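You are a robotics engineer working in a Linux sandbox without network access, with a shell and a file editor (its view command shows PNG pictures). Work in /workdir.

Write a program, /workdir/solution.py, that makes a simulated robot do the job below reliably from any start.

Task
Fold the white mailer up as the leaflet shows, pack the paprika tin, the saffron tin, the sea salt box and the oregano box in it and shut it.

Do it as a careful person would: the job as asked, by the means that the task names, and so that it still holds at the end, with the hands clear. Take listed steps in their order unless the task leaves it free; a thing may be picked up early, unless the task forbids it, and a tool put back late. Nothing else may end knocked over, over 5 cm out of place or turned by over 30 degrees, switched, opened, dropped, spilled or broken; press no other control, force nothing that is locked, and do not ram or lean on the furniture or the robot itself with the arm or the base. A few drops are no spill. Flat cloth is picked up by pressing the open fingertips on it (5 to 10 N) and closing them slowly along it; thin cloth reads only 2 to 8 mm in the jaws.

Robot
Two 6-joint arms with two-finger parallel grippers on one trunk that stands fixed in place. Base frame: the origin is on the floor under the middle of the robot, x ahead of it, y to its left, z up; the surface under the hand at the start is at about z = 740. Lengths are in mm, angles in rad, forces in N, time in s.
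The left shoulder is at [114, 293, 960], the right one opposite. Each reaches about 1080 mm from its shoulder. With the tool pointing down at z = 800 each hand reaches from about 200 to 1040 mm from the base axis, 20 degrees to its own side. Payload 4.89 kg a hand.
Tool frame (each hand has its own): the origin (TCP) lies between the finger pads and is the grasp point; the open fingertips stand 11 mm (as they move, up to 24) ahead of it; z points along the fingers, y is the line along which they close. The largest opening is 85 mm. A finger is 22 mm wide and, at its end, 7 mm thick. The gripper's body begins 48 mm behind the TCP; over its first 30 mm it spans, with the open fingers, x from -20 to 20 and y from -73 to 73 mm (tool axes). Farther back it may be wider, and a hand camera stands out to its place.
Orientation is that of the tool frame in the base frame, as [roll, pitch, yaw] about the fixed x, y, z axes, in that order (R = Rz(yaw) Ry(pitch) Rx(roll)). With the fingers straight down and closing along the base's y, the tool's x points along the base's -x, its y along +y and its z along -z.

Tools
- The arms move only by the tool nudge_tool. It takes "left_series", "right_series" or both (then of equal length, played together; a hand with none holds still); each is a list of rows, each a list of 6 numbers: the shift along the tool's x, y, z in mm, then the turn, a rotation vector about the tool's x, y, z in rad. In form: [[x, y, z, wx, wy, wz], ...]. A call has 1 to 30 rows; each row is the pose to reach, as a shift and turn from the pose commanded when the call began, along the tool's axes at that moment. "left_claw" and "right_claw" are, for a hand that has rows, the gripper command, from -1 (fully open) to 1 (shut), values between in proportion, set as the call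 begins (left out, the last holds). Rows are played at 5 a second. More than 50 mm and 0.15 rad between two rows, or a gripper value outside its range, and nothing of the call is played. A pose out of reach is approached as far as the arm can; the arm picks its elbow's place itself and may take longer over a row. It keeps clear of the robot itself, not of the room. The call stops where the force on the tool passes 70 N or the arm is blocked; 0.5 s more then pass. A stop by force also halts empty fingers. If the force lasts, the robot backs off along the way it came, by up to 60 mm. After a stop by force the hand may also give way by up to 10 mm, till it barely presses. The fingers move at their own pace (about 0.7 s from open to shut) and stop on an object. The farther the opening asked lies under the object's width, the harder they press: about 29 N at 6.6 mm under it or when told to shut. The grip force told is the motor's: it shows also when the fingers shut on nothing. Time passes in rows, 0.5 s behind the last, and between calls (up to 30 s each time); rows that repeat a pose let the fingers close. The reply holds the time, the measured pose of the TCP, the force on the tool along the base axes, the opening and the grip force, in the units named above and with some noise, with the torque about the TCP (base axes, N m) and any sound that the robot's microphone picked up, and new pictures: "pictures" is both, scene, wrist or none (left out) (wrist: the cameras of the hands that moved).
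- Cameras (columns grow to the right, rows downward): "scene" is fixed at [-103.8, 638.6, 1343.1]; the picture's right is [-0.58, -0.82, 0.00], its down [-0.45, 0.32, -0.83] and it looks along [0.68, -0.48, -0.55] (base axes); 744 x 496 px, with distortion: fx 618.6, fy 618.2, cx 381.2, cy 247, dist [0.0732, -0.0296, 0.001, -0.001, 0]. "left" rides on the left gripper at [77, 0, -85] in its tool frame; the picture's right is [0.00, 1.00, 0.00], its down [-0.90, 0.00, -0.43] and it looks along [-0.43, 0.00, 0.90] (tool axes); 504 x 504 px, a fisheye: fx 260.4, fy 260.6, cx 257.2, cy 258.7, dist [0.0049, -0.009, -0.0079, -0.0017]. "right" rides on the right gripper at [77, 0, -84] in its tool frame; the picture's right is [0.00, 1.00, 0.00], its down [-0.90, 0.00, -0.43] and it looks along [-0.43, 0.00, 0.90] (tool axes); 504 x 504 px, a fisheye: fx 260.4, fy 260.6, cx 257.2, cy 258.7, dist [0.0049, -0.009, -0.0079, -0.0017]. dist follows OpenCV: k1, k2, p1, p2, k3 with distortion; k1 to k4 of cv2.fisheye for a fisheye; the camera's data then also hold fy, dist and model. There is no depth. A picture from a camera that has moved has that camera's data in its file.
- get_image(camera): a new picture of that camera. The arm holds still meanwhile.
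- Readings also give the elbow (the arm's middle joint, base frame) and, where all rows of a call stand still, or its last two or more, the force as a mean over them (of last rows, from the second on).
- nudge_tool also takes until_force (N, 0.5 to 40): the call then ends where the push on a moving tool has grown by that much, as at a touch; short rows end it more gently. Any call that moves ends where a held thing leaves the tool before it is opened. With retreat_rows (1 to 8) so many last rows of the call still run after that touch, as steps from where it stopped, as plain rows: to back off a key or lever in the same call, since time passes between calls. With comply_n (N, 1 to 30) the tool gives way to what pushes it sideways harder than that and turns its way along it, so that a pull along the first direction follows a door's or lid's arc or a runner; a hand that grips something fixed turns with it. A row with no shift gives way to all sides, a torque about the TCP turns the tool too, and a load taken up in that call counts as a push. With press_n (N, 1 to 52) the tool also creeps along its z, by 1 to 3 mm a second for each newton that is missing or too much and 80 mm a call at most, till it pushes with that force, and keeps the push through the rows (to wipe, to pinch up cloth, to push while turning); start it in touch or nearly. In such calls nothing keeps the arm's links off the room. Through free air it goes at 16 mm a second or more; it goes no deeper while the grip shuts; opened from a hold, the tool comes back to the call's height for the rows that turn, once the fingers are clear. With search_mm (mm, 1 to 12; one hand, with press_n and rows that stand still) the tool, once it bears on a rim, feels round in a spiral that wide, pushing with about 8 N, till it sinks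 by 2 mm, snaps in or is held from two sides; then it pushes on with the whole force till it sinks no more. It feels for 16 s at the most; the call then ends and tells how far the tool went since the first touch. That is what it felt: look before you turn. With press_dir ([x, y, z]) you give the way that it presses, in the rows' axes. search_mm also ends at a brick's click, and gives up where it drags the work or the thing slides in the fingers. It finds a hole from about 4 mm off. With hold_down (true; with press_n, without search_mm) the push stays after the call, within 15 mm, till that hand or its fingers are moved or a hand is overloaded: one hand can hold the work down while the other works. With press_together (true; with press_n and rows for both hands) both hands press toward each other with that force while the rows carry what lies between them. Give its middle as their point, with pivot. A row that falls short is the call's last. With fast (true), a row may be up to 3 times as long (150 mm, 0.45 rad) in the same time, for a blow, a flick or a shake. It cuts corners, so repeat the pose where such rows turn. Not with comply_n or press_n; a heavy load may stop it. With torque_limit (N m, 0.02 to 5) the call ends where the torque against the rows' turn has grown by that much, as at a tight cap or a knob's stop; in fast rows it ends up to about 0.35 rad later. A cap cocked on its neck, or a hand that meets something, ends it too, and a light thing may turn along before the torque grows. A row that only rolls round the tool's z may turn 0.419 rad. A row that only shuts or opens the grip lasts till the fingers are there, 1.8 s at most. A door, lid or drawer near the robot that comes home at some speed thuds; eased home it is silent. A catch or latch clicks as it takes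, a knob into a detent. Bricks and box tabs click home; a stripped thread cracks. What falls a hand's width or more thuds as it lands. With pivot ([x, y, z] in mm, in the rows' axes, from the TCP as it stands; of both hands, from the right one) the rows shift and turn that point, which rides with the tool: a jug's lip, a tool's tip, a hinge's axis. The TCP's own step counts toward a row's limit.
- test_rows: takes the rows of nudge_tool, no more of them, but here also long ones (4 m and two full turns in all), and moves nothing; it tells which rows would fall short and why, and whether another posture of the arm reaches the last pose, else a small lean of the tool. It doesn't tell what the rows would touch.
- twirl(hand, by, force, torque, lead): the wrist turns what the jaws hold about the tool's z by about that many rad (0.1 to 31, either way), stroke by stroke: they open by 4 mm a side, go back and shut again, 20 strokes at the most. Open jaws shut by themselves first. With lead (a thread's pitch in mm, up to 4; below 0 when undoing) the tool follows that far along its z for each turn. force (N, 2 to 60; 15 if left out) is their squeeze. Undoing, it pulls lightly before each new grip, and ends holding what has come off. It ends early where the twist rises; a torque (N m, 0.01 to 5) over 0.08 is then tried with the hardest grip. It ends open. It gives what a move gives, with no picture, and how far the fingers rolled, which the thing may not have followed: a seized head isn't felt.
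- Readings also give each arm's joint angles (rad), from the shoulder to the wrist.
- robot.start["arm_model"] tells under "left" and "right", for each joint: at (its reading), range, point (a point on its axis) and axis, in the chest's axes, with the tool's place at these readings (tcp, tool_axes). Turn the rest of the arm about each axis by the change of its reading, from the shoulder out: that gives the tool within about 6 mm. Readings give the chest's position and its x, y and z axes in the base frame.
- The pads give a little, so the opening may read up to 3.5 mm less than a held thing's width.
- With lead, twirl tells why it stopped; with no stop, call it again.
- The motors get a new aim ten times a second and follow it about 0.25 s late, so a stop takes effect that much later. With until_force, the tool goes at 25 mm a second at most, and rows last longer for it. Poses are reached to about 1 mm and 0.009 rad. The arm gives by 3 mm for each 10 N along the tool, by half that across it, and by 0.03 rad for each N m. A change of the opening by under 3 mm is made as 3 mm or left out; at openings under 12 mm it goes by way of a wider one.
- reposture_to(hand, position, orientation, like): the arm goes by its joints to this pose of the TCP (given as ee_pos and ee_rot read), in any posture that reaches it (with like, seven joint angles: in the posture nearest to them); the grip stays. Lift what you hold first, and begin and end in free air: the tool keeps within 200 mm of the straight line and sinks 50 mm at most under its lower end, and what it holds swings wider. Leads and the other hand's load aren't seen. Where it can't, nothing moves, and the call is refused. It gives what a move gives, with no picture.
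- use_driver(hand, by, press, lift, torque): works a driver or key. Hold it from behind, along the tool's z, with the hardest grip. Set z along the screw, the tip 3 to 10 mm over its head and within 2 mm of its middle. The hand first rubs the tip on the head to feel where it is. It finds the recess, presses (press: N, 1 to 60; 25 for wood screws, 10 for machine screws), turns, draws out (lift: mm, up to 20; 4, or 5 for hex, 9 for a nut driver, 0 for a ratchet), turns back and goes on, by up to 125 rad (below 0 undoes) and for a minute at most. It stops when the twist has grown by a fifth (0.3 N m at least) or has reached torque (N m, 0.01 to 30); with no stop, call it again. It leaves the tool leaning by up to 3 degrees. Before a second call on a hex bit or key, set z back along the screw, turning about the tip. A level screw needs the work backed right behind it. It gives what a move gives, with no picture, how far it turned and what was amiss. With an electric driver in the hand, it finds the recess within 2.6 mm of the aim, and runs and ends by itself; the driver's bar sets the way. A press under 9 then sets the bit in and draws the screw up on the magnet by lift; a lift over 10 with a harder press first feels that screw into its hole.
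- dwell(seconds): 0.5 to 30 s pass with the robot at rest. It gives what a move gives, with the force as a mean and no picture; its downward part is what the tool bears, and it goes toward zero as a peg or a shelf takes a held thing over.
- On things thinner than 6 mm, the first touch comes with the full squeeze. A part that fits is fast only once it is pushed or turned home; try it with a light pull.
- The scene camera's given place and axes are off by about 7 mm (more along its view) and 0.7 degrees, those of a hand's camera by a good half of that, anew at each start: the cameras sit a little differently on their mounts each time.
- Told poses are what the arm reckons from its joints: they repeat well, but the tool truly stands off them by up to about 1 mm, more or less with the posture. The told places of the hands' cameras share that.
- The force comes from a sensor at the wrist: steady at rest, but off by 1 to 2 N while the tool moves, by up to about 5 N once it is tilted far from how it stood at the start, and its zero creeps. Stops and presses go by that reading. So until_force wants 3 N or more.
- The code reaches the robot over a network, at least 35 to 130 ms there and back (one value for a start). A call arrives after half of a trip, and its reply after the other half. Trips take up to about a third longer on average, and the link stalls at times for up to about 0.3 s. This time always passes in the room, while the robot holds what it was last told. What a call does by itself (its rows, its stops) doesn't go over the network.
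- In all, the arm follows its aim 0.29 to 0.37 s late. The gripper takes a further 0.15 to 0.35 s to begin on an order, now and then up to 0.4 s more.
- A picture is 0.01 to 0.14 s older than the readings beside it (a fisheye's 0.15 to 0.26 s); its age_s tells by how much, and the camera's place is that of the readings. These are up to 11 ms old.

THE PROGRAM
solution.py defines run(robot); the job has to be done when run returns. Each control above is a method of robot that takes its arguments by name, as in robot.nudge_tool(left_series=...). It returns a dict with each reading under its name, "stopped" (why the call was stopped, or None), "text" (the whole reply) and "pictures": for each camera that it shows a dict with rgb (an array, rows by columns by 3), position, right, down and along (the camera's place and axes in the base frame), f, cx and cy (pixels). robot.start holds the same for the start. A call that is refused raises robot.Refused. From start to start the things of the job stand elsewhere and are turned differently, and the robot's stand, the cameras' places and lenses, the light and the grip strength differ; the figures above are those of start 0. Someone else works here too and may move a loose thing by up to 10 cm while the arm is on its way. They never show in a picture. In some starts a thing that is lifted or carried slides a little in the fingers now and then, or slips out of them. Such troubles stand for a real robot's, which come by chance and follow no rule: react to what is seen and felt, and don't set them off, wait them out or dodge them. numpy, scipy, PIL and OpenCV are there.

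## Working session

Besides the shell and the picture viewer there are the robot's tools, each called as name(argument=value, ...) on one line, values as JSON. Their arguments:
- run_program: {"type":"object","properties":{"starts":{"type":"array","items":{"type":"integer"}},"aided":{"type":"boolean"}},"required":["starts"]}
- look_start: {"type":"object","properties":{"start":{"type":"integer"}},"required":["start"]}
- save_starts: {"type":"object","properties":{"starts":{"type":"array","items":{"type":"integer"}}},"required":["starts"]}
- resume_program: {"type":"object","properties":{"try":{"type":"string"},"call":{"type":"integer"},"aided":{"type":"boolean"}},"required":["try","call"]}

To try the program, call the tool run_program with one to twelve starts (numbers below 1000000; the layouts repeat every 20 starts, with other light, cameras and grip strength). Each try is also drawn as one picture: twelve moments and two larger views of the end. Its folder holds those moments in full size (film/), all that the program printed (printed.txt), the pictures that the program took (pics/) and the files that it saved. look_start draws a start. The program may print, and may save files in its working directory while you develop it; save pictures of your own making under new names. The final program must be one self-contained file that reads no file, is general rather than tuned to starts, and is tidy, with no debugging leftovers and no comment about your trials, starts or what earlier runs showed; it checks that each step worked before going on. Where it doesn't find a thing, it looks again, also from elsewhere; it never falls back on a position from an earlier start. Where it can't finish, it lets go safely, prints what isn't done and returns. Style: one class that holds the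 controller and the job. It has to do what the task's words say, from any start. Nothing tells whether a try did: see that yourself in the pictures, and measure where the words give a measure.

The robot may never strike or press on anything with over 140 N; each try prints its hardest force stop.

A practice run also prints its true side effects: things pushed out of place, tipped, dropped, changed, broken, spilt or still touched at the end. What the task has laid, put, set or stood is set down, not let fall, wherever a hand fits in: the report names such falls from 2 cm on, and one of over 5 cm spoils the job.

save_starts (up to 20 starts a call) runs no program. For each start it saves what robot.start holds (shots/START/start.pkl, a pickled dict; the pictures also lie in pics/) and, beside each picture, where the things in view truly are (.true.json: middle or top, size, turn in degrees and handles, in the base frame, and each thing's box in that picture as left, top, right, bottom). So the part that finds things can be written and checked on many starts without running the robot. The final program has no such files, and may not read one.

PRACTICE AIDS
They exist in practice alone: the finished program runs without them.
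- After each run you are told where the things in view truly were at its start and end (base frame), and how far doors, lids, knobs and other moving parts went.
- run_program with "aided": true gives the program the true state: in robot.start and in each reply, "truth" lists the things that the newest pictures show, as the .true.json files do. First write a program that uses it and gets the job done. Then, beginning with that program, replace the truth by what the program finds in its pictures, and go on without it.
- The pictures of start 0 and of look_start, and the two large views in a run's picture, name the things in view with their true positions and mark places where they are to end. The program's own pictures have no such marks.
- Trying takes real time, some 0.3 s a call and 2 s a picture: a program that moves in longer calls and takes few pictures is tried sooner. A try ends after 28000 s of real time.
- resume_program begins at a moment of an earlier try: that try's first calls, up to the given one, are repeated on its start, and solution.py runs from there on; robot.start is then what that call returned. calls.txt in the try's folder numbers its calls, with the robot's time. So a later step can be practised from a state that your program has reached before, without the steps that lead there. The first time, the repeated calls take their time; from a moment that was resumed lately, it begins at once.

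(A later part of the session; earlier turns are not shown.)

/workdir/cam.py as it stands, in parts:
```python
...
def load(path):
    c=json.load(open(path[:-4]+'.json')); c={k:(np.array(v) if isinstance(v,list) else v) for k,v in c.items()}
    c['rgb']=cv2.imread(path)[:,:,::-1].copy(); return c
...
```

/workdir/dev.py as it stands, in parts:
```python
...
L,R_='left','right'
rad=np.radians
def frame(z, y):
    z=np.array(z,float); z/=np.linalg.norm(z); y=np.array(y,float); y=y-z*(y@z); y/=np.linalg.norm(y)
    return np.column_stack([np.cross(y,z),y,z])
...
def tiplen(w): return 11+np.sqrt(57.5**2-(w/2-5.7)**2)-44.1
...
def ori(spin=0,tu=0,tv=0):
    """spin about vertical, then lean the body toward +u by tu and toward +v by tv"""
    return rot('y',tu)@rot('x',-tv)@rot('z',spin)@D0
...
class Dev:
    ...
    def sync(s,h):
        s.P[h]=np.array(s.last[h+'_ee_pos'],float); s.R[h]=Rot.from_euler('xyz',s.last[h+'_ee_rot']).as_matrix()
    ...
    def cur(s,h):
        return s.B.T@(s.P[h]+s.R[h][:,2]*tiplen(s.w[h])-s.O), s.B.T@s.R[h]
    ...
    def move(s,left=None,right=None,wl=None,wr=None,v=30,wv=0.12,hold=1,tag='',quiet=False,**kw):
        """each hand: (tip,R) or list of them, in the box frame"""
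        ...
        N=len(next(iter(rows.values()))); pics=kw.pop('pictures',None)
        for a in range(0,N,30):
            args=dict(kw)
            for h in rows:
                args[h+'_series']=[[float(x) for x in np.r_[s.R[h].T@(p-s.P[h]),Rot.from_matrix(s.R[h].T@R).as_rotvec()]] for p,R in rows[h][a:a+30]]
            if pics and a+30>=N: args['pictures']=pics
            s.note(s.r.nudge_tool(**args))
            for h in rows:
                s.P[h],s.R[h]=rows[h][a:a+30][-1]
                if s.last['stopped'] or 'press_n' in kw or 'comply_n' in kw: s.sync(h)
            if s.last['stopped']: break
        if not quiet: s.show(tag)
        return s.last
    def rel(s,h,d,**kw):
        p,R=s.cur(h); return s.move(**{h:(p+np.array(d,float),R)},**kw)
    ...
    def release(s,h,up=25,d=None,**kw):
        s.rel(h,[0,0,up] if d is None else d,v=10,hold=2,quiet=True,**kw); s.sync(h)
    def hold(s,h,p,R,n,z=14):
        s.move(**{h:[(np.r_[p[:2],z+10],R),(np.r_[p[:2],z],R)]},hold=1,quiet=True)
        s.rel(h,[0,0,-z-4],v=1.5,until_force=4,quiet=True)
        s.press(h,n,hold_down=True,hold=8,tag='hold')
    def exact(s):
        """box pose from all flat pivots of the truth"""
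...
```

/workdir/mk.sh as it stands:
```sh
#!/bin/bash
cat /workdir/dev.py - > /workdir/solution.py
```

```bash
cd /workdir; cat cam.py; cat fit0.py; cat mont.py; cat shots/0/pics/*scene*.true.json | head -c 5000
```

```text
import json,cv2,numpy as np
def load(path):
    c=json.load(open(path[:-4]+'.json')); c={k:(np.array(v) if isinstance(v,list) else v) for k,v in c.items()}
    c['rgb']=cv2.imread(path)[:,:,::-1].copy(); return c
def project(c,P):
    P=np.asarray(P,float); d=P-c['position']
    x,y,z=d@c['right'],d@c['down'],d@c['along']; k=c['dist']
    if c['model']=='fisheye':
        r=np.hypot(x,y)+1e-9; t=np.arctan2(r,z); t2=t*t
        s=t*(1+t2*(k[0]+t2*(k[1]+t2*(k[2]+t2*k[3]))))/r
        s=np.where(t<1.25,s,1e3)
        a,b=x*s,y*s
    else:
        x,y=x/z,y/z; r2=x*x+y*y; s=1+r2*(k[0]+r2*(k[1]+r2*k[4]))
        a=x*s+2*k[2]*x*y+k[3]*(r2+2*x*x); b=y*s+k[2]*(r2+2*y*y)+2*k[3]*x*y
    return np.stack([c['cx']+c['f']*a,c['cy']+c['fy']*b],-1)
def plane(c,o,eu,ev,ur,vr,res):
    U,V=np.meshgrid(np.arange(ur[0],ur[1],res),np.arange(vr[1],vr[0],-res))
    P=np.array(o)+U[...,None]*np.array(eu)+V[...,None]*np.array(ev)
    uv=project(c,P).astype(np.float32)
    return cv2.remap(c['rgb'],uv[...,0],uv[...,1],cv2.INTER_CUBIC)
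from cam import *
import glob
from scipy.optimize import least_squares
from scipy.spatial.transform import Rotation as Rot
from scipy.ndimage import map_coordinates, gaussian_filter
fs=sorted(glob.glob('runs/014_start15/pics/*_right.png'))[1:]
cs=[load(f) for f in fs]
G=[gaussian_filter(c['rgb'][...,2].astype(float),0.6) for c in cs]
# straight segments of the right half
segs={'front':((14,-103.5),(82,-103.5)),'feT':((88,-102),(107,-101)),'feC':((111,-100),(131,-88)),'feE':((133,-85),(133,-60)),'oF':((135,-52.5),(140,-52.5)),
'iF':((146,-48.5),(197,-45.5)),'iE1':((199.6,-43),(199.6,-14)),'iE2':((199.6,14),(199.6,43)),'iB':((197,45.5),(146,48.5)),'oB':((140,52.5),(135,52.5)),
'beE':((133,60),(133,85)),'beC':((131,88),(111,100)),'beT':((107,101),(97,101.5)),'wE':((124,155),(124,183)),'wT':((122,186),(81,198)),'tS':((73,208),(73,230)),'tE':((50,250),(5,250))}
N=list(segs); S0=np.array([segs[n] for n in N],float)
d=S0[:,1]-S0[:,0]; nr=np.stack([d[:,1],-d[:,0]],1); nr/=np.linalg.norm(nr,axis=1)[:,None]
def pts(x):
    S=S0+x[9:].reshape(-1,2,1)*nr[:,None]
    P=[];Nn=[]
    for s,n in zip(S,nr):
        k=max(3,int(np.linalg.norm(S0[len(P)//2][1]-S0[len(P)//2][0])/2.5)); t=np.linspace(0,1,k)[:,None]; p=s[0]+(s[1]-s[0])*t
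        for m in (1,-1): P.append(p*[m,1]); Nn.append(np.tile(n*[m,1],(k,1)))
    return np.vstack(P),np.vstack(Nn),S
def cor(c,x):
    R=np.column_stack([c['right'],c['down'],c['along']]); R2=R@Rot.from_rotvec(x[3:6]/200).as_matrix()
    return dict(c,position=c['position']+R@x[6:9],right=R2[:,0],down=R2[:,1],along=R2[:,2])
def W(x,P):
    a=np.radians(x[2]); return np.c_[x[0]+P[:,0]*np.cos(a)-P[:,1]*np.sin(a),x[1]+P[:,0]*np.sin(a)+P[:,1]*np.cos(a),np.full(len(P),742.7)]
x=np.zeros(9+2*len(N)); x[:3]=459,-85,-86
for it,rng in enumerate((16,10,6,4,3,3)):
    P,Nn,S=pts(x); obs=[]
    for c,g in zip(cs,G):
        k=cor(c,x); a=project(k,W(x,P)); T=Nn[:,::-1]*[1,-1]; t=project(k,W(x,P+T*.5))-a; b=project(k,W(x,P+Nn*.5))-a
        n=t[:,::-1]*[1,-1]; n/=np.linalg.norm(n,axis=1)[:,None]; n*=np.sign((n*b).sum(1))[:,None]
        o=np.arange(-rng,rng+.01,.25); q=a[:,None]+n[:,None]*o[None,:,None]
        f=lambda q: map_coordinates(g,[q[...,1],q[...,0]],order=1)
        gr=f(q-n[:,None]*.7)-f(q+n[:,None]*.7); j=gr.argmax(1); e=q[np.arange(len(a)),j]
        out=map_coordinates(c['rgb'][...,0].astype(float),(e+n*4).T[::-1],order=1)
        ok=(np.hypot(*(a-252).T)<235)&(gr.max(1)>25)&(j>0)&(j<len(o)-1)&(out>45)
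        obs.append((ok,e[ok],n[ok]))
    def res(x):
        P=W(x,pts(x)[0]); return np.concatenate([((project(cor(c,x),P[ok])-e)*n).sum(1) for c,(ok,e,n) in zip(cs,obs)]+[x[9:]*(3 if it<2 else .05),[(x[9]+x[10])*5]])
    r=least_squares(res,x,loss='soft_l1',f_scale=.5); x=r.x
    print(it,np.round(x[:9],2),np.median(abs(r.fun)),len(r.fun))
for n,s in zip(N,pts(x)[2]): print(n,np.round(s,1).tolist())
a=np.radians(x[2]); eu=np.array([np.cos(a),np.sin(a),0]); ev=np.array([-np.sin(a),np.cos(a),0])
ims=[]
for i,vr in ((9,(-110,110)),(6,(60,260))):
    im=plane(cor(cs[i],x),[x[0],x[1],742.7],eu,ev,(0,210),vr,0.25).copy()
    for u in range(0,210,10): cv2.line(im,(u*4,0),(u*4,900),(0,160,160),1); cv2.putText(im,str(u),(u*4,12),0,0.4,(0,0,255))
    for v in range(vr[0],vr[1],10): cv2.line(im,(0,(vr[1]-v)*4),(900,(vr[1]-v)*4),(0,160,160),1); cv2.putText(im,str(v),(2,(vr[1]-v)*4),0,0.4,(0,0,255))
    ims.append(cv2.copyMakeBorder(im,0,880-im.shape[0],0,0,0))
cv2.imwrite('v/a.png',np.hstack(ims)[:,:,::-1])
import sys,cv2,numpy as np,glob,os
# usage: mont.py out cols scale files...
out,cols,sc=sys.argv[1],int(sys.argv[2]),float(sys.argv[3]); fs=sys.argv[4:]
ims=[]
for f in fs:
    im=cv2.imread(f); im=cv2.resize(im,None,fx=sc,fy=sc,interpolation=cv2.INTER_CUBIC if sc>1 else cv2.INTER_AREA)
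    cv2.putText(im,os.path.basename(f),(3,14),0,0.45,(0,255,255),1); ims.append(im)
H=max(i.shape[0] for i in ims);W=max(i.shape[1] for i in ims)
rows=(len(ims)+cols-1)//cols
M=np.zeros((rows*H,cols*W,3),np.uint8)
for k,i in enumerate(ims): M[k//cols*H:k//cols*H+i.shape[0],k%cols*W:k%cols*W+i.shape[1]]=i
cv2.imwrite(out,M)
{"time_s": 0.0, "things": [{"name": "white mailer", "centre": [468.0, 108.0, 741.0], "size": [176.0, 103.0, 3.0], "yaw": -96.0, "tilt": 0, "foot_top_z": [740.0, 743.0], "box": [386, 266, 519, 336]}, {"name": "paprika tin", "centre": [585.0, 433.0, 749.0], "size": [64.0, 40.0, 19.0], "yaw": -142.0, "tilt": 0, "foot_top_z": [740.0, 759.0], "box": [196, 313, 250, 347]}, {"name": "white mailer inside", "top": [472.0, 107.0, 743.0], "size": [132.0, 76.0], "yaw": -96.0}, {"name": "saffron tin", "centre": [560.0, -94.0, 748.0], "size": [52.0, 36.0, 17.0], "yaw": -84.0, "tilt": 0, "foot_top_z": [740.0, 757.0], "box": [490, 220, 524, 243]}, {"name": "sea salt box", "centre": [543.0, -170.0, 749.0], "size": [62.0, 40.0, 19.0], "yaw": 179.0, "tilt": 0, "foot_top_z": [740.0, 759.0], "box": [523, 208, 564, 237]}, {"name": "oregano box", "centre": [397.0, 443.0, 749.0], "size": [64.0, 40.0, 18.0], "yaw": 154.0, "tilt": 0, "foot_top_z": [740.0, 758.0], "box": [257, 392, 293, 447]}, {"name": "white mailer left inner wall", "centre": [488.0, 281.0, 741.0], "handles": [[490.0, 299.0, 741.0]], "moves": "turns", "axis": [0.99, -0.11, 0.0], "pivot": [485.0, 255.0, 741.0], "now": -0.0, "shut_open": [90.0, 0.0], "box": [322, 308, 382, 358]}, {"name": "white mailer left wall top", "centre": [484.0, 252.0, 741.0], "moves": "turns", "axis": [0.99, -0.11, 0.0], "pivot": [484.0, 248.0, 741.0], "now": -0.0, "shut_open": [90.0, 0.0], "box": [352, 306, 386, 348]}, {"name": "white mailer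 right back ear", "centre": [532.0, -7.0, 741.0], "handles": [[526.0, -24.0, 741.0]], "moves": "turns", "axis": [-0.99, 0.11, 0.0], "pivot": [537.0, 15.0, 741.0], "now": 0.0, "shut_open": [90.0, 0.0], "box": [462, 249, 499, 266]}, {"name": "white mailer right lid wing", "centre": [612.0, -5.0, 741.0], "handles": [[620.0, -23.0, 741.0]], "moves": "turns", "axis": [-0.99, 0.11, 0.0], "pivot": [611.0, 14.0, 741.0], "now": 0.0, "shut_open": [90.0, 0.0], "box": [429, 225, 464, 252]}, {"name": "white mailer left outer wall", "centre": [481.0, 222.0, 741.0], "moves": "turns", "axis": [0.99, -0.11, 0.0], "pivot": [478.0, 196.0, 741.0], "now": -0.0, "shut_open": [90.0, 0.0], "box": [355, 296, 421, 348]}, {"name": "white mailer left front ear", "centre": [404.0, 223.0, 741.0], "handles": [[410.0, 240.0, 741.0]], "moves": "turns", "axis": [0.99, -0.11, 0.0], "pivot": [399.0, 201.0, 741.0], "now": -0.0, "shut_open": [90.0, 0.0], "box": [396, 335, 441, 361]}, {"name": "white mailer right outer wall", "centre": [455.0, -6.0, 741.0], "moves": "turns", "axis": [-0.99, 0.11, 0.0], "pivot": [458.0, 20.0, 741.0], "now": -0.0, "shut_open": [90.0, 0.0], "box": [480, 257, 536, 301]}, {"name": "white mailer right wall top", "centre": [452.0, -36.0, 741.0], "moves": "turns", "axis": [-0.99, 0.11, 0.0], "pivot": [452.0, -32.0, 741.0], "now": -0.0, "shut_open": [90.0, 0.0], "box": [507, 258, 538, 283]}, {"name": "white mailer right inner wall", "centre": [449.0, -65.0, 741.0], "handles": [[447.0, -83.0, 741.0]], "moves": "turns", "axis": [-0.99, 0.11, 0.0], "pivot": [451.0, -39.0, 741.0], "now": -0.0, "shut_open": [90.0, 0.0], "box": [510, 251, 560, 280]}, {"name": "white mailer back wall", "centre": [546.0, 99.0, 741.0], "moves": "turns", "axis": [-0.11, -0.99, 0.0], "pivot": [519.0, 102.0, 741.0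], "now": -0.0, "shut_open": [90.0, 0.0], "box": [372, 251, 478, 295]}]}
```

View /workdir/start0/pics/000_scene.png

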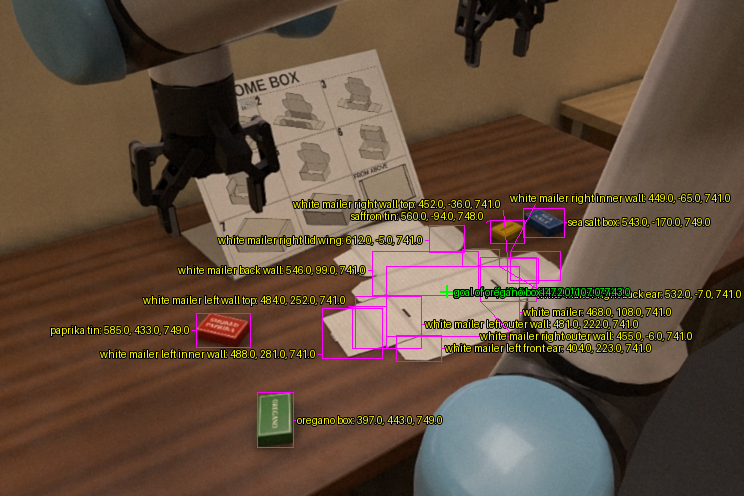

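```bash
cd /workdir; ls runs/015_start9 runs/015_start9/pics | head -40; tail -n 30 solution.py; ls v; python3 - <<'EOF'
import json,glob,pickle,numpy as np
for s in range(20):
    T={}
    for f in glob.glob(f'shots/{s}/pics/*.true.json'):
        for x in json.load(open(f))['things']: T[x['name']]=x
    o=f"{s:2d} "
    for n in ('white mailer','paprika tin','oregano box','saffron tin','sea salt box','leaflet'):
        k=[k for k in T if k==n or (n=='leaflet' and 'leaflet' in k)]
        if k: x=T[k[0]]; o+=f"{n[:4]} {int(x['centre'][0])},{int(x['centre'][1])},{int(x['yaw'])} | "
        else: o+=n[:4]+' ? | '
    print(o)
EOF
```

```text
runs/015_start9:
calls.txt
film
film.png
pics
printed.txt
solution.py

runs/015_start9/pics:
000_left.json
000_left.png
000_right.json
000_right.png
000_scene.json
000_scene.png
006_right.json
006_right.png
013_right.json
013_right.png
014_right.json
014_right.png
015_right.json
015_right.png
017_right.json
017_right.png
018_right.json
018_right.png
019_right.json
019_right.png
021_right.json
021_right.png
        s.rel(h,[0,0,up] if d is None else d,v=10,hold=2,quiet=True,**kw); s.sync(h)
    def hold(s,h,p,R,n,z=14):
        s.move(**{h:[(np.r_[p[:2],z+10],R),(np.r_[p[:2],z],R)]},hold=1,quiet=True)
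        s.rel(h,[0,0,-z-4],v=1.5,until_force=4,quiet=True)
        s.press(h,n,hold_down=True,hold=8,tag='hold')
    def exact(s):
        """box pose from all flat pivots of the truth"""
        PV={'back wall':(0,51.5),'front wall':(0,-51.5),'left outer wall':(-88.3,0),'right outer wall':(88.3,0)}
        for n,p,k in (('left inner wall',(-148,0),('Lo',)),('right inner wall',(148,0),('Ro',)),('left wall top',(-141.2,0),('Lo',)),('right wall top',(141.2,0),('Ro',)),('lid',(0,104.6),('B',)),('tuck flap',(0,204.2),('B','lid'))):
            if all(abs(s.ang.get(x,0))<2 for x in k): PV[n]=p
        A=[(0,0)];Bq=[s.tb['centre'][:2]]
        for n,p in PV.items():
            if 'white mailer '+n in s.T: A.append(p); Bq.append(s.T['white mailer '+n]['pivot'][:2])
        A=np.array(A,float);Bq=np.array(Bq,float); a=A-A.mean(0); b=Bq-Bq.mean(0); y0=rad(s.tb['yaw'])
        H=a.T@b+1e4*np.array([[np.cos(y0),np.sin(y0)],[0,0]]); y=np.arctan2(H[0,1]-H[1,0],H[0,0]+H[1,1])
        c=Bq.mean(0)-rot('z',np.degrees(y))[:2,:2]@A.mean(0); s.setbox(c,np.degrees(y)); print('   box',np.round(c,1),round(np.degrees(y),1))
def run(robot):
    s=Dev(robot); s.exact()
    V=ori()
    s.move(left=([-140,0,60],ori(90,-20,0)),right=([0,200,120],ori(0)),wl=70,wr=0,quiet=True)
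    s.hold(L,[-135,0],ori(90,-20,0),30)
    s.move(right=[([0,272,60],V),([0,272,4],V)],hold=2,pictures='wrist')
    s.rel(R_,[0,0,-7],v=0.5,until_force=3,tag='table')
    s.rel(R_,[0,0,0.3],hold=2,tag='table')
    s.rel(R_,[0,-15,0],v=1,until_force=3,tag='edge')
    p0=s.cur(R_)[0]
    s.rel(R_,[0,-3,0],hold=3,tag='pre')
    def at(a,pre): return p0+np.array([0,(200-pre)*np.cos(rad(a))-200,(200-pre)*np.sin(rad(a))])
    for a,pre in ((4,3.3),(10,3.5),(20,4.2),(30,4.8),(40,5),(50,5),(60,5)):
        s.move(right=(at(a,pre),V),v=8,hold=0,pictures='wrist',tag=f'a{a}')
a.png
b.png
scenes0.png
scenes1.png
scenes2.png
 0 whit 468,108,-96 | papr 585,433,-142 | oreg 397,443,154 | saff 560,-94,-84 | sea  543,-170,179 | leaf ? | 
 1 whit 505,11,-162 | papr 454,182,133 | oreg 587,233,-4 | saff 396,-352,56 | sea  549,-394,104 | leaf 898,-110,-87 | 
 2 whit 476,-63,-147 | papr 609,169,-75 | oreg 341,177,-5 | saff 421,-370,-19 | sea  375,-235,-10 | leaf ? | 
 3 whit 526,-101,52 | papr 316,283,40 | oreg 538,238,-67 | saff 347,-370,-82 | sea  472,-383,75 | leaf ? | 
 4 whit 483,-97,-58 | papr 514,173,-94 | oreg 467,314,80 | saff 390,-323,-54 | sea  639,-319,-96 | leaf ? | 
 5 whit 484,-52,-105 | papr 471,355,-150 | oreg 620,182,-131 | saff 396,-334,-162 | sea  498,-296,-43 | leaf ? | 
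 6 whit 510,165,-93 | papr 683,343,15 | oreg 519,418,-26 | saff 511,-145,78 | sea  588,-286,52 | leaf 886,219,-88 | 
 7 whit 652,24,-99 | papr 540,337,152 | oreg 683,389,119 | saff 654,-232,-51 | sea  507,-342,-172 | leaf ? | 
 8 whit 484,-50,-131 | papr 327,63,48 | oreg 398,167,46 | saff 309,-327,-10 | sea  321,-240,108 | leaf ? | 
 9 whit 537,98,-94 | papr 496,457,2 | oreg 632,428,28 | saff 468,-190,79 | sea  644,-163,106 | leaf ? | 
10 whit 475,51,-115 | papr 383,439,139 | oreg 462,326,-143 | saff 430,-283,115 | sea  556,-190,-133 | leaf 846,32,-90 | 
11 whit 418,-33,-87 | papr 329,220,-48 | oreg 440,227,53 | saff 467,-361,-160 | sea  577,-259,-51 | leaf ? | 
12 whit 411,-1,-65 | papr 500,258,-156 | oreg 629,322,22 | saff 495,-295,66 | sea  402,-248,7 | leaf 854,-117,-89 | 
13 whit 554,11,-80 | papr 562,277,56 | oreg 537,426,-129 | saff 785,-158,-69 | sea  536,-345,-167 | leaf ? | 
14 whit 474,42,-56 | papr 372,309,-86 | oreg 513,307,9 | saff 506,-258,-120 | sea  386,-207,-52 | leaf 842,-77,-93 | 
15 whit 459,-85,-86 | papr 491,190,59 | oreg 670,147,-2 | saff 552,-343,71 | sea  590,-267,177 | leaf ? | 
16 whit 439,82,-110 | papr 380,422,-139 | oreg 509,385,-172 | saff 345,-214,127 | sea  625,-151,-88 | leaf ? | 
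17 whit 417,-10,-97 | papr 515,223,-89 | oreg 386,269,-78 | saff 512,-234,-95 | sea  352,-267,-55 | leaf ? | 
18 whit 403,29,-107 | papr 345,223,-153 | oreg 415,362,83 | saff 552,-268,-14 | sea  601,-196,160 | leaf 803,-104,-101 | 
19 whit 527,-2,-29 | papr 578,342,-75 | oreg 477,386,-31 | saff 398,-227,-153 | sea  523,-185,130 | leaf ? | 
```

```bash
cd /workdir; cat >> dev.py <<'EOF'
    def lift(s,h,piv,d,r,N,a1=40,tag=''):
        """friction-lift a flat panel: piv on its hinge, d outward"""
        d=np.r_[d,0.]; piv=np.r_[piv,0.]; V=ori(np.degrees(np.arctan2(d[0],-d[1]))); Z=np.array([0,0,1.])
        p=piv+d*(r+11+7)
        s.move(**{h:[(p+Z*40,V),(p+Z*5,V)]},hold=1,quiet=True,**{'w'+h[0]:0})
        s.rel(h,[0,0,-8],v=0.7,until_force=3,quiet=True)
        s.rel(h,[0,0,0.3],hold=1,quiet=True)
        s.rel(h,-d*14,v=1,until_force=3,tag=tag+'edge')
        p0=s.cur(h)[0]; pre=N*0.3
        s.rel(h,-d*pre,hold=2,tag=tag+'pre')
        way=[(p0+d*((r-pre)*np.cos(rad(a))-r+1.35*np.sin(rad(a)))+Z*(r-pre)*np.sin(rad(a)),V) for a in np.arange(5,a1+1,5)]
        s.move(**{h:way},hold=1,pictures='wrist',tag=tag+'up')
        return p0
    def push(s,h,piv,d,r,a0,a1,low=12,tag='',hold=1,back=True,**kw):
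        d=np.r_[d,0.]; piv=np.r_[piv,0.]; V=ori(np.degrees(np.arctan2(d[0],-d[1]))); Z=np.array([0,0,1.])
        def at(a):
            c,n=np.cos(rad(a)),np.sin(rad(a))
            if a<=90: return (piv+d*(11+r*c+1.35*n)+Z*max(1,1.35+r*n-low),V)
            return (piv+d*(11+(r-low)*c+1.35*n)+Z*(1.35+(r-low)*n-1.35*c),V)
        A=np.linspace(a0,a1,int(abs(a1-a0)/10)+2)
        s.move(**{h:[at(a) for a in A]},hold=hold,pictures='wrist',tag=tag,**kw)
        return at
HINGE={'F':(None,(0,-51.5),(0,-1)),'B':(None,(0,51.5),(0,1)),'lid':('B',(0,104.6),(0,1)),'tuck':('lid',(0,204.2),(0,1))}
for _s,_n in ((1,'R'),(-1,'L')):
    for _k,_p,_u in (('o',None,88.3),('t',_n+'o',141.2),('i',_n+'t',148),('Fe','F',85),('Be','B',85),('w','lid',77)): HINGE[_n+_k]=(_p,(_s*_u,0),(_s,0))
def panel(n,A):
    if n is None: return np.eye(3),np.zeros(3)
    par,p,d=HINGE[n]; R0,t0=panel(par,A); p=np.r_[p,1.35]
    R=Rot.from_rotvec(np.cross(np.r_[d,0],[0,0,1])*rad(A.get(n,0))).as_matrix()
    return R0@R,t0+R0@(p-R@p)
def on(n,p,R,**A):
    Q,t=panel(n,A); return Q@np.array(p,float)+t,Q@R
EOF
./mk.sh <<'EOF'
def run(robot):
    s=Dev(robot); s.exact()
    H=ori(90,-25,0)
    s.move(left=([-30,-10,60],ori(0,-20,0)),right=([0,-125,120],ori(0)),wl=0,wr=0,quiet=True)
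    s.hold(L,[0,20],ori(0,-15,20),30)
    p0=s.lift(R_,(0,-51.5),(0,-1),53.2,15,tag='F') if False else None
    s.lift(R_,(25,-51.5),(0,-1),53.2,15,tag='F')
    s.rel(R_,[0,-22,-12],quiet=True); s.rel(R_,[0,0,-18],quiet=True)
    at=s.push(R_,(25,-51.5),(0,-1),53.2,10,134,low=10,tag='F134',hold=20)
    s.push(R_,(25,-51.5),(0,-1),53.2,134,90,low=10,tag='F90')
    s.push(R_,(25,-51.5),(0,-1),53.2,90,134,low=10,tag='F134',hold=20)
    s.push(R_,(25,-51.5),(0,-1),53.2,134,60,low=10,tag='F60')
    s.rel(R_,[0,-5,60],quiet=True)
    s.move(right=([150,72,100],ori(90)),quiet=True)
    s.lift(R_,(85,72),(1,0),47.6,7,a1=45,tag='E')
    s.rel(R_,[22,0,-12],quiet=True); s.rel(R_,[0,0,-18],quiet=True)
    s.push(R_,(85,72),(1,0),47.6,10,130,low=10,tag='E130')
    s.push(R_,(85,72),(1,0),47.6,130,50,low=10,tag='E50')
    s.rel(R_,[10,0,50],pictures='both')
EOF
```

```text
(no output)
```

run_program(starts=[13], aided=true)

```text
start 13: the program ran to its end; ended at 69 s after 30 calls; force stops 0; side effects: kit box is still touched; picture: runs/016_start13/film.png
truly, at the start (base frame, mm): white mailer middle [554.0, 11.0, 741.0], turned -80.0 degrees; paprika tin middle [562.0, 277.0, 749.0], turned 56.0 degrees; white mailer inside top [558.0, 12.0, 743.0], turned -80.0 degrees; saffron tin middle [785.0, -158.0, 748.0], turned -69.0 degrees; sea salt box middle [536.0, -345.0, 749.0], turned -167.0 degrees; oregano box middle [537.0, 426.0, 749.0], turned -129.0 degrees; white mailer left inner wall middle [524.0, 183.0, 741.0], turned to -0.0 degrees (shut 90.0, open 0.0); white mailer left wall top middle [529.0, 154.0, 741.0], turned to -0.0 degrees (shut 90.0, open 0.0); white mailer right inner wall middle [585.0, -160.0, 741.0], turned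 to -0.0 degrees (shut 90.0, open 0.0); white mailer right wall top middle [580.0, -131.0, 741.0], turned to -0.0 degrees (shut 90.0, open 0.0); white mailer left outer wall middle [534.0, 125.0, 741.0], turned to -0.0 degrees (shut 90.0, open 0.0); white mailer left back ear middle [611.0, 130.0, 741.0], turned to 0.0 degrees (shut 90.0, open 0.0); white mailer right back ear middle [648.0, -81.0, 741.0], turned to 0.0 degrees (shut 90.0, open 0.0); white mailer right outer wall middle [574.0, -102.0, 741.0], turned to -0.0 degrees (shut 90.0, open 0.0); white mailer right lid wing middle [724.0, -56.0, 741.0], turned to 0.0 degrees (shut 90.0, open 0.0); white mailer left front ear middle [460.0, 104.0, 741.0], turned to -0.0 degrees (shut 90.0, open 0.0)
truly, at the end (base frame, mm): white mailer middle [556.0, 11.0, 741.0], turned -80.0 degrees; paprika tin middle [562.0, 277.0, 749.0], turned 56.0 degrees; white mailer inside top [560.0, 12.0, 743.0], turned -80.0 degrees; saffron tin middle [785.0, -158.0, 748.0], turned -69.0 degrees; sea salt box middle [536.0, -345.0, 749.0], turned -167.0 degrees; oregano box middle [537.0, 426.0, 749.0], turned -129.0 degrees; white mailer back wall middle [633.0, 25.0, 741.0], turned to 0.0 degrees (shut 90.0, open 0.0); white mailer right back ear middle [647.0, -68.0, 762.0], turned to 66.7 degrees (shut 90.0, open 0.0); white mailer front wall middle [479.0, -2.0, 742.0], turned to 0.0 degrees (shut 90.0, open 0.0); white mailer left back ear middle [612.0, 130.0, 742.0], turned to 0.1 degrees (shut 90.0, open 0.0); white mailer left outer wall middle [535.0, 124.0, 742.0], turned to 0.1 degrees (shut 90.0, open 0.0); white mailer right wall top middle [581.0, -131.0, 742.0], turned to -0.0 degrees (shut 90.0, open 0.0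); white mailer right outer wall middle [576.0, -102.0, 742.0], turned to 0.0 degrees (shut 90.0, open 0.0); white mailer right inner wall middle [586.0, -160.0, 742.0], turned to -0.0 degrees (shut 90.0, open 0.0); white mailer lid middle [708.0, 38.0, 741.0], turned to -0.0 degrees (shut 90.0, open 0.0); white mailer right lid wing middle [725.0, -56.0, 742.0], turned to 0.0 degrees (shut 90.0, open 0.0)
truly, parts that move: white mailer left inner wall turns from 90 (shut) to 0 (open) degrees: -0 at the start, -0 to -0 on the way, -0 at the end; white mailer left wall top turns from 90 (shut) to 0 (open) degrees: -0 at the start, -0 to -0 on the way, -0 at the end; white mailer right inner wall turns from 90 (shut) to 0 (open) degrees: -0 at the start, -0 to -0 on the way, -0 at the end; white mailer right wall top turns from 90 (shut) to 0 (open) degrees: -0 at the start, -0 to -0 on the way, -0 at the end; white mailer left outer wall turns from 90 (shut) to 0 (open) degrees: -0 at the start, -0 to 0.1 on the way, 0.1 at the end; white mailer left back ear turns from 90 (shut) to 0 (open) degrees: 0 at the start, 0 to 0.1 on the way, 0.1 at the end; white mailer right back ear turns from 90 (shut) to 0 (open) degrees: 0 at the start, 0 to 130.6 on the way, 66.7 at the end; white mailer right outer wall turns from 90 (shut) to 0 (open) degrees: -0 at the start, -0 to -0 on the way, 0 at the end
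   box [554.3  11.1] -79.9
hold      t=10 L [0.0, 19.6, 5.9] F[-3.3, -6.0, 26.2] w0 R [-0.1, -125.8, 120.6] F[0.1, 0.4, -0.2] w0
       box=[554.0, 11.0, 741.0],-80.0,0
Fedge     t=17 L [0.2, 20.0, 5.9] F[-2.9, -5.9, 28.4] w0 R [24.9, -121.1, -0.1] F[0.3, 0.4, -0.1] w0 STOP:stopped in row 6 (right hand): the force on the tool changed by as much as was asked; the 
       box=[555.0, 11.0, 741.0],-80.0,0
Fpre      t=18 L [0.3, 20.1, 5.9] F[-2.8, -5.9, 28.5] w0 R [25.2, -117.2, 0.3] F[0.6, -0.2, -0.1] w0
       box=[555.0, 11.0, 741.0],-80.0,0
Fup       t=21 L [0.3, 20.2, 5.9] F[-2.7, -5.5, 28.5] w0 R [25.3, -106.4, 30.8] F[0.2, 0.1, 0.0] w0
       box=[555.0, 11.0, 741.0],-80.0,0
F134      t=31 L [0.3, 20.3, 6.0] F[-1.8, -4.5, 30.3] w0 R [25.6, -33.4, 33.5] F[-0.0, -0.3, -0.1] w0
       box=[555.0, 11.0, 741.0],-80.0,0
F90       t=33 L [0.3, 20.3, 6.0] F[-2.1, -4.2, 30.0] w0 R [24.9, -63.9, 44.9] F[-0.2, 0.8, 0.1] w0
       box=[555.0, 11.0, 741.0],-80.0,0
F134      t=39 L [0.3, 20.5, 5.9] F[-1.7, -4.2, 30.2] w0 R [25.0, -33.7, 33.1] F[0.2, -0.3, 0.0] w0
       box=[555.0, 11.0, 741.0],-80.0,0
F60       t=41 L [0.3, 20.5, 5.9] F[-1.9, -4.7, 30.7] w0 R [24.8, -90.4, 37.4] F[0.5, 0.8, 0.4] w0
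       box=[555.0, 11.0, 741.0],-80.0,0
Eedge     t=56 L [0.4, 20.7, 5.9] F[-1.8, -4.2, 30.2] w0 R [143.3, 72.5, 0.1] F[1.2, 0.2, -0.6] w0 STOP:stopped in row 11 (right hand): the force on the tool changed by as much as was asked; the
      RBe=1 box=[555.0, 11.0, 741.0],-80.0,0
Epre      t=57 L [0.4, 20.8, 5.9] F[-2.0, -4.0, 30.2] w0 R [143.3, 72.6, -0.3] F[5.3, -2.0, 0.5] w0
       box=[555.0, 11.0, 741.0],-80.0,0
Eup       t=59 L [0.3, 20.8, 5.9] F[-2.0, -3.6, 29.9] w0 R [130.1, 72.5, 33.6] F[4.6, 0.5, 1.9] w0
      RBe=45 box=[555.0, 11.0, 741.0],-80.0,0
E130      t=65 L [0.5, 21.0, 6.0] F[-1.7, -3.5, 29.9] w0 R [72.4, 71.8, 30.9] F[1.2, 0.4, 0.5] w0
      RBe=131 box=[556.0, 11.0, 741.0],-80.0,0
E50       t=68 L [0.5, 21.0, 6.0] F[-1.7, -3.7, 29.8] w0 R [127.6, 72.3, 27.8] F[-0.5, -0.1, 0.0] w0
      RBe=67 box=[556.0, 11.0, 741.0],-80.0,0
          t=69 L [0.5, 21.0, 6.0] F[-1.8, -3.7, 30.2] w0 R [138.0, 71.8, 78.1] F[-0.0, 0.5, -0.7] w0
      RBe=67 box=[556.0, 11.0, 741.0],-80.0,0
```

```bash
cd /workdir; cat runs/016_start13/calls.txt | cut -c1-260 | head -32; grep -h -o "STOP.*" runs/*/printed.txt | sort | uniq -c | sort -rn | head -5
```

```text
1 3.5 s nudge_tool
2 5.1 s nudge_tool
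3 7.2 s nudge_tool
4 9.6 s nudge_tool
5 11.5 s nudge_tool
6 14.3 s nudge_tool
7 15.3 s nudge_tool
8 17.0 s nudge_tool
9 18.2 s nudge_tool
10 20.7 s nudge_tool
11 21.7 s nudge_tool
12 22.8 s nudge_tool
13 29.4 s nudge_tool
14 30.8 s nudge_tool
15 32.9 s nudge_tool
16 38.7 s nudge_tool
17 41.4 s nudge_tool
18 43.6 s nudge_tool
19 47.3 s nudge_tool
20 49.1 s nudge_tool
21 51.7 s nudge_tool
22 52.7 s nudge_tool
23 55.6 s nudge_tool
24 56.8 s nudge_tool
25 59.4 s nudge_tool
26 60.5 s nudge_tool
27 61.5 s nudge_tool
28 65.1 s nudge_tool
29 68.0 s nudge_tool
30 69.2 s nudge_tool
      2 STOP:stopped in row 9 (right hand): the force on the tool changed by as much as was asked; the 
      2 STOP:stopped in row 7 (left hand): the force on the tool passed its limit at 70 N (the readings |stops so far: 1, the hardest at 70 N
      2 STOP:stopped in row 6 (right hand): the force on the tool changed by as much as was asked; the 
      2 STOP:stopped in row 11 (right hand): the force on the tool changed by as much as was asked; the
      1 STOP:stopped in row 9 (left hand): the force on the tool changed by as much as was asked; the commanded pose now lies on the row's line, as far along as the tool got |stopped in row 9 (left hand): the force on the tool changed by as much as was asked; the commanded pose now lies on the row's line, as far along as the tool got
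```

```bash
cd /workdir; python3 - <<'EOF'
import pickle,numpy as np
d=pickle.load(open('shots/0/start.pkl','rb'))
print([k for k in d])
m=d['arm_model']
for h in m:
    print(h)
    x=m[h]
    if isinstance(x,dict):
        for k,v in x.items():
            if isinstance(v,list) and isinstance(v[0],dict):
                for j in v: print('  ',j)
            else: print('  ',k,v)
    else: print(x)
EOF
```

```text
['stopped', 'text', 'time_s', 'left_ee_pos', 'left_ee_rot', 'left_force', 'left_wrist_torque', 'left_width', 'left_grip_force', 'left_joint angles', 'left_elbow', 'right_ee_pos', 'right_ee_rot', 'right_force', 'right_wrist_torque', 'right_width', 'right_grip_force', 'right_joint angles', 'right_elbow', 'chest position', 'chest axes', 'pictures', 'arm_model']
left
   at [-0.39968, -0.16424, 0.0, 2.09736, 1.93348, 1.57045, -0.39846]
   range [[-2.96706, 2.96706], [-1.65806, 1.95477], [0.0, 0.0], [0.03491, 2.86234], [-1.15192, 4.76475], [-2.96706, 2.96706], [-3.05433, 3.05433]]
   point [[60.0, 420.0, 0.0], [113.7, 292.9, 0.0], [113.7, 292.9, 0.0], [-1.3, 386.5, 419.3], [336.4, 529.1, 280.3], [385.8, 412.2, 280.3], [477.9, 451.0, 180.4]]
   axis [[0.0, 0.0, -1.0], [-0.3891, 0.9212, 0.0], [0.0, 0.0, 0.0], [-0.3891, 0.9212, 0.0], [0.3891, -0.9212, 0.0], [0.9212, 0.3891, 0.0003], [-0.0004, 0.0001, 1.0]]
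   slides [False, False, False, False, False, False, False]
   tcp [478.0, 451.0, 38.3]
   tool_axes [[-1.0, -0.0013, -0.0004], [-0.0013, 1.0, -0.0001], [0.0004, -0.0001, -1.0]]
right
   at [0.46042, 0.32323, 0.0, 1.36293, 1.68704, 1.57062, 0.45972]
   range [[-2.96706, 2.96706], [-1.65806, 1.95477], [0.0, 0.0], [0.03491, 2.86234], [-1.15192, 4.76475], [-2.96706, 2.96706], [-3.05433, 3.05433]]
   point [[60.0, -420.0, 0.0], [-1.3, -296.4, 0.0], [-1.3, -296.4, 0.0], [177.8, -353.8, 403.0], [526.7, -180.8, 357.9], [470.3, -67.0, 357.9], [559.9, -22.5, 258.0]]
   axis [[0.0, 0.0, 1.0], [-0.4443, 0.8959, 0.0], [0.0, 0.0, 0.0], [-0.4443, 0.8959, 0.0], [0.4443, -0.8959, 0.0], [-0.8959, -0.4443, -0.0009], [0.0008, 0.0005, -1.0]]
   slides [False, False, False, False, False, False, False]
   tcp [560.1, -22.4, 115.9]
   tool_axes [[-1.0, -0.0007, -0.0008], [-0.0007, 1.0, 0.0005], [0.0008, 0.0005, -1.0]]
```

```bash
cd /workdir; cat > geo.py <<'EOF'
from dev import *
def boxpts(x,y,s,st=5):
    g=[np.linspace(a,b,max(2,int(abs(b-a)/st)+1)) for a,b in (x,y,s)]
    P=np.stack(np.meshgrid(*g,indexing='ij'),-1); m=np.ones(P.shape[:3],bool); m[1:-1,1:-1,1:-1]=False
    return P[m]*[1,1,-1]
def grip(w):
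    """named point clouds, tool axes, origin between the fingertips"""
    o={}; k=tiplen(w)-tiplen(0)   # negative when open
    for sg,n in ((1,'+'),(-1,'-')):
        f=lambda a,b:(sg*(w/2+a),sg*(w/2+b))
        o['pad'+n]=np.vstack([boxpts((-11,11),f(0,7),(0,8),2),boxpts((-11,11),f(0,14),(8,37.5),2.5)])
        o['fol'+n]=np.vstack([boxpts((-13.5,13.5),f(8,20),(30,42),3),boxpts((-13.5,13.5),f(8,30),(42,52),3),boxpts((-19.5,19.5),f(2,14),(47,60),3)])
        a=np.array([w/2+24,47.]); b=np.array([56+11*w/85,92+k]); 
        o['cpl'+n]=np.vstack([boxpts((-13.5,13.5),(sg*(p[0]-6),sg*(p[0]+6)),(p[1]-4,p[1]+6),4) for p in np.linspace(a,b,7)]+[boxpts((-13.5,13.5),(sg*30,sg*b[0]),(b[1],b[1]+12))])
    o['palm']=boxpts((-20,20),(-30,30),(72+k,110+k))
    t=np.linspace(0,2*np.pi,32)
    o['body']=np.array([[38*np.cos(a),38*np.sin(a),-z] for a in t for z in np.arange(110+k,170,6)])
    o['wrist']=np.array([[46*np.cos(a),46*np.sin(a),-z] for a in t for z in np.arange(170+k,320,8)])
    o['cam']=boxpts((38,97),(-22,22),(96+k,139+k)); o['blk']=boxpts((-55,-30),(-25,25),(94+k,144+k))
    return o
def mir(p): return [(-u,v) for u,v in p]
ear=[(85,54.3),(128,54.3),(132.6,58.5),(132.6,86.9),(107.5,101.2),(85,102.5)]
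POLY={None:[(-88.3,-51.5),(88.3,-51.5),(88.3,51.5),(-88.3,51.5)],'F':[(-86,-51.5),(-86,-104.7),(86,-104.7),(86,-51.5)],'B':[(-86,51.5),(-86,104.6),(86,104.6),(86,51.5)],
'lid':[(-78,104.6),(-78,204.2),(78,204.2),(78,104.6)],'tuck':[(-72.7,204.2),(-72.7,234),(-67.5,246.5),(-55,251.7),(55,251.7),(67.5,246.5),(72.7,234),(72.7,204.2)],
'Ro':[(88.3,-53.1),(141.2,-53.1),(141.2,53.1),(88.3,53.1)],'Rt':[(141.2,-51),(148,-49),(148,49),(141.2,51)],
'Ri':[(148,-49),(199.6,-46.1),(199.6,-9.5),(202.3,-9.5),(202.3,9.5),(199.6,9.5),(199.6,46.1),(148,49)],'RBe':ear,'RFe':[(u,-v) for u,v in ear],
'Rw':[(77,107),(100,117.5),(113,132),(121.2,150),(121.2,182.5),(77,197.7)]}
for k in list(POLY):
    if k and k[0]=='R': POLY['L'+k[1:]]=mir(POLY[k])
from matplotlib.path import Path
def dist(P,n,A):
    Q,t=panel(n,A); q=(P-t)@Q; poly=np.array(POLY[n],float); a=poly; b=np.roll(poly,-1,0); e=b-a
    d=q[:,None,:2]-a; k=np.clip((d*e).sum(-1)/(e*e).sum(-1),0,1); dd=np.linalg.norm(d-k[...,None]*e,axis=-1).min(1)
    dd[Path(poly).contains_points(q[:,:2])]=0; h=np.abs(q[:,2]-1.35)-1.35
    return np.where(dd>0,np.hypot(dd,np.maximum(h,0)),h)
def clear(p,R,w,A,skip=(),lim=8):
    out=[]
    for g,P in grip(w).items():
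        P=P@R.T+p
        if P[:,2].min()<lim: out.append((round(P[:,2].min(),1),g,'table'))
        for n in POLY:
            if n in skip and g[:3]=='pad': continue
            d=dist(P,n,A).min()
            if d<lim: out.append((round(d,1),g,n))
    return sorted(out,key=lambda x:x[0])
def gap(a,b):
    from scipy.spatial import cKDTree as T
    A,B=[np.vstack(list(grip(w).values()))@R.T+p for p,R,w in (a,b)]
    return round(T(A).query(B)[0].min(),1)
def fmt(c,n=4): return ' '.join(f'{g}/{k}:{d}' for d,g,k in c[:n])
EOF
python3 -c "import matplotlib; print(matplotlib.__version__)"; python3 - <<'EOF'
import sys; sys.path.insert(0,'/workdir')
from geo import *
for g,tip in ((40,(106,76)),(45,(106,76)),(35,(106,78))):
  z=-np.array([np.cos(rad(g)),np.sin(rad(g)),0])
  for sy in (1,-1):
    R=frame(z,[0,0,sy]); print('gamma',g,'cam local',np.round(R[:,0],2))
    for B,e,w in ((0,67,22),(0,67,2.7),(30,60,2.7),(60,30,2.7),(90,0,2.7),(110,-10,2.7),(135,-15,2.7),(80,0,22)):
        A=dict(B=B,RBe=e,F=78); p,Q=on('RBe',[*tip,1.35],R,**A)
        print('  ',B,e,np.round(-Q[:,2],2),fmt(clear(p,Q,w,A,skip=('RBe',))))
EOF
```

```text
Traceback (most recent call last):
  File "<string>", line 1, in <module>
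    import matplotlib; print(matplotlib.__version__)
    ^^^^^^^^^^^^^^^^^
ModuleNotFoundError: No module named 'matplotlib'
Traceback (most recent call last):
  File "<stdin>", line 2, in <module>
  File "/workdir/geo.py", line 30, in <module>
    from matplotlib.path import Path
ModuleNotFoundError: No module named 'matplotlib'
```

```bash
cd /workdir; python3 - <<'EOF'
s=open('geo.py').read()
s=s.replace("from matplotlib.path import Path\n","""def inside(poly,q):
    a=poly; b=np.roll(poly,-1,0); y=q[:,1:2]
    c=((a[:,1]>y)!=(b[:,1]>y))&(q[:,:1]<(b[:,0]-a[:,0])*(y-a[:,1])/(b[:,1]-a[:,1]+1e-12)+a[:,0])
    return c.sum(1)%2==1
""").replace("dd[Path(poly).contains_points(q[:,:2])]=0","dd[inside(poly,q)]=0")
open('geo.py','w').write(s)
EOF
python3 - <<'EOF'
import sys; sys.path.insert(0,'/workdir')
from geo import *
for g,tip in ((40,(106,76)),(48,(106,76))):
  z=-np.array([np.cos(rad(g)),np.sin(rad(g)),0])
  for sy in (1,-1):
    R=frame(z,[0,0,sy]); print('gamma',g,'cam local',np.round(R[:,0],2))
    for B,e,w in ((0,67,22),(0,67,2.7),(30,60,2.7),(60,30,2.7),(90,0,2.7),(110,-10,2.7),(135,-15,2.7),(80,0,22)):
        A=dict(B=B,RBe=e,F=78); p,Q=on('RBe',[*tip,1.35],R,**A)
        print('  ',B,e,np.round(-Q[:,2],2),fmt(clear(p,Q,w,A,skip=('RBe',))))
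EOF
```

```text
gamma 40 cam local [ 0.64 -0.77  0.  ]
   0 67 [0.3  0.64 0.71] pad-/table:7.1
   0 67 [0.3  0.64 0.71] 
   30 60 [0.38 0.22 0.9 ] 
   60 30 [ 0.66 -0.01  0.75] 
   90 0 [0.77 0.   0.64] 
   110 -10 [ 0.75 -0.09  0.65] 
   135 -15 [ 0.74 -0.31  0.59] 
   80 0 [0.77 0.11 0.63] 
gamma 40 cam local [-0.64  0.77  0.  ]
   0 67 [0.3  0.64 0.71] pad+/table:7.1
   0 67 [0.3  0.64 0.71] 
   30 60 [0.38 0.22 0.9 ] 
   60 30 [ 0.66 -0.01  0.75] 
   90 0 [0.77 0.   0.64] 
   110 -10 [ 0.75 -0.09  0.65] 
   135 -15 [ 0.74 -0.31  0.59] 
   80 0 [0.77 0.11 0.63] 
gamma 48 cam local [ 0.74 -0.67  0.  ]
   0 67 [0.26 0.74 0.62] pad-/table:6.1
   0 67 [0.26 0.74 0.62] 
   30 60 [0.33 0.35 0.87] 
   60 30 [0.58 0.08 0.81] 
   90 0 [0.67 0.   0.74] blk/Rw:6.9
   110 -10 [ 0.66 -0.14  0.74] blk/Rw:7.2
   135 -15 [ 0.65 -0.4   0.65] 
   80 0 [0.67 0.13 0.73] blk/Rw:6.9
gamma 48 cam local [-0.74  0.67  0.  ]
   0 67 [0.26 0.74 0.62] cam/table:4.9 pad+/table:6.1
   0 67 [0.26 0.74 0.62] cam/table:4.9
   30 60 [0.33 0.35 0.87] 
   60 30 [0.58 0.08 0.81] 
   90 0 [0.67 0.   0.74] cam/Rw:6.8
   110 -10 [ 0.66 -0.14  0.74] cam/Rw:7.1
   135 -15 [ 0.65 -0.4   0.65] cam/Rw:7.9
   80 0 [0.67 0.13 0.73] cam/Rw:6.7
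```

```bash
cd /workdir; python3 - <<'EOF'
s=open('dev.py').read()
s=s.replace("""        s.rel(h,-d*14,v=1,until_force=3,tag=tag+'edge')
        p0=s.cur(h)[0]; pre=N*0.3
        s.rel(h,-d*pre,hold=2,tag=tag+'pre')
""","""        p0=s.cur(h)[0]-d*7; pre=N*0.25
        s.move(**{h:(p0-d*pre,V)},v=3,hold=2,tag=tag+'pre')
        for i in range(3):
            f=s.F(h)@d
            if abs(f-N)<0.15*N: break
            k=np.clip((N-f)*0.3,-3,3); pre+=k; s.rel(h,-d*k,v=2,hold=2,tag=tag+'pre')
        e=(s.tip(h)-p0)@d; p0=p0+d*e; pre+=e
""")
s=s.replace("    def lift(","    def F(s,h): return s.B.T@np.array(s.last.get(h+'_mean force',s.last[h+'_force']))\n    def lift(")
s=s.replace("""                s.P[h],s.R[h]=rows[h][a:a+30][-1]
                if s.last['stopped'] or 'press_n' in kw or 'comply_n' in kw: s.sync(h)
""","""                old=(s.P[h],s.R[h]); s.P[h],s.R[h]=rows[h][a:a+30][-1]
                if s.last['stopped'] or 'press_n' in kw or 'comply_n' in kw: s.sync(h)
""")
open('dev.py','w').write(s)
EOF
./mk.sh <<'EOF'
def run(robot):
    s=Dev(robot); s.exact()
    s.move(left=([-30,-10,60],ori(0,-20,0)),right=([0,-125,120],ori(0)),wl=0,wr=0,quiet=True)
    s.hold(L,[0,25],ori(0,-15,20),30)
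    P=(20,-51.5);D=(0,-1)
    s.lift(R_,P,D,53.2,14,tag='F')
    s.rel(R_,[0,-22,-12],quiet=True); s.rel(R_,[0,0,-18],quiet=True)
    s.push(R_,P,D,53.2,20,134,low=10,tag='F134',hold=20)
    s.push(R_,P,D,53.2,134,90,low=10,tag='F90')
    s.push(R_,P,D,53.2,90,134,low=10,tag='F134',hold=20)
    s.push(R_,P,D,53.2,134,60,low=10,tag='F60')
    s.rel(R_,[0,-5,60],quiet=True)
    s.move(right=([150,72,100],ori(90)),quiet=True)
    s.lift(R_,(85,72),(1,0),47.6,7,a1=45,tag='E')
    s.rel(R_,[22,0,-12],quiet=True); s.rel(R_,[0,0,-18],quiet=True)
    s.push(R_,(85,72),(1,0),47.6,20,130,low=10,tag='E130')
    s.push(R_,(85,72),(1,0),47.6,130,50,low=10,tag='E50')
    s.rel(R_,[10,0,50],pictures='wrist')
    s.exact()
    g=rad(40); z=-np.array([np.cos(g),np.sin(g),0]); R=frame(z,[0,0,1]); tip=np.array([106,76,1.35])
    s.move(right=on('RBe',tip-z*50,R,RBe=67),wr=22,quiet=True)
    s.move(right=on('RBe',tip,R,RBe=67),v=12,pictures='wrist',tag='around')
    s.move(right=on('RBe',tip,R,RBe=67),wr=0,hold=5,pictures='wrist',tag='pinch')
    s.release(L,40); s.move(left=([-200,-50,150],ori(0,-20,0)),quiet=True)
    e=lambda B: np.interp(B,[0,20,90,135],[67,67,0,-12])
    def go(a,b,**kw): s.move(right=[on('RBe',tip,R,B=B,RBe=e(B)) for B in np.linspace(a,b,int(abs(a-b)/6)+2)[1:]],pictures='both',tag=f'B{b}',**kw)
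    go(0,30); go(30,60); go(60,90); go(90,134,hold=20); go(134,90); go(90,134,hold=20); go(134,78)
    s.move(right=on('RBe',tip,R,B=78,RBe=e(78)),wr=22,hold=4,quiet=True)
    s.move(right=on('RBe',tip-z*60,R,B=78,RBe=e(78)),pictures='both')
EOF
```

```text
(no output)
```

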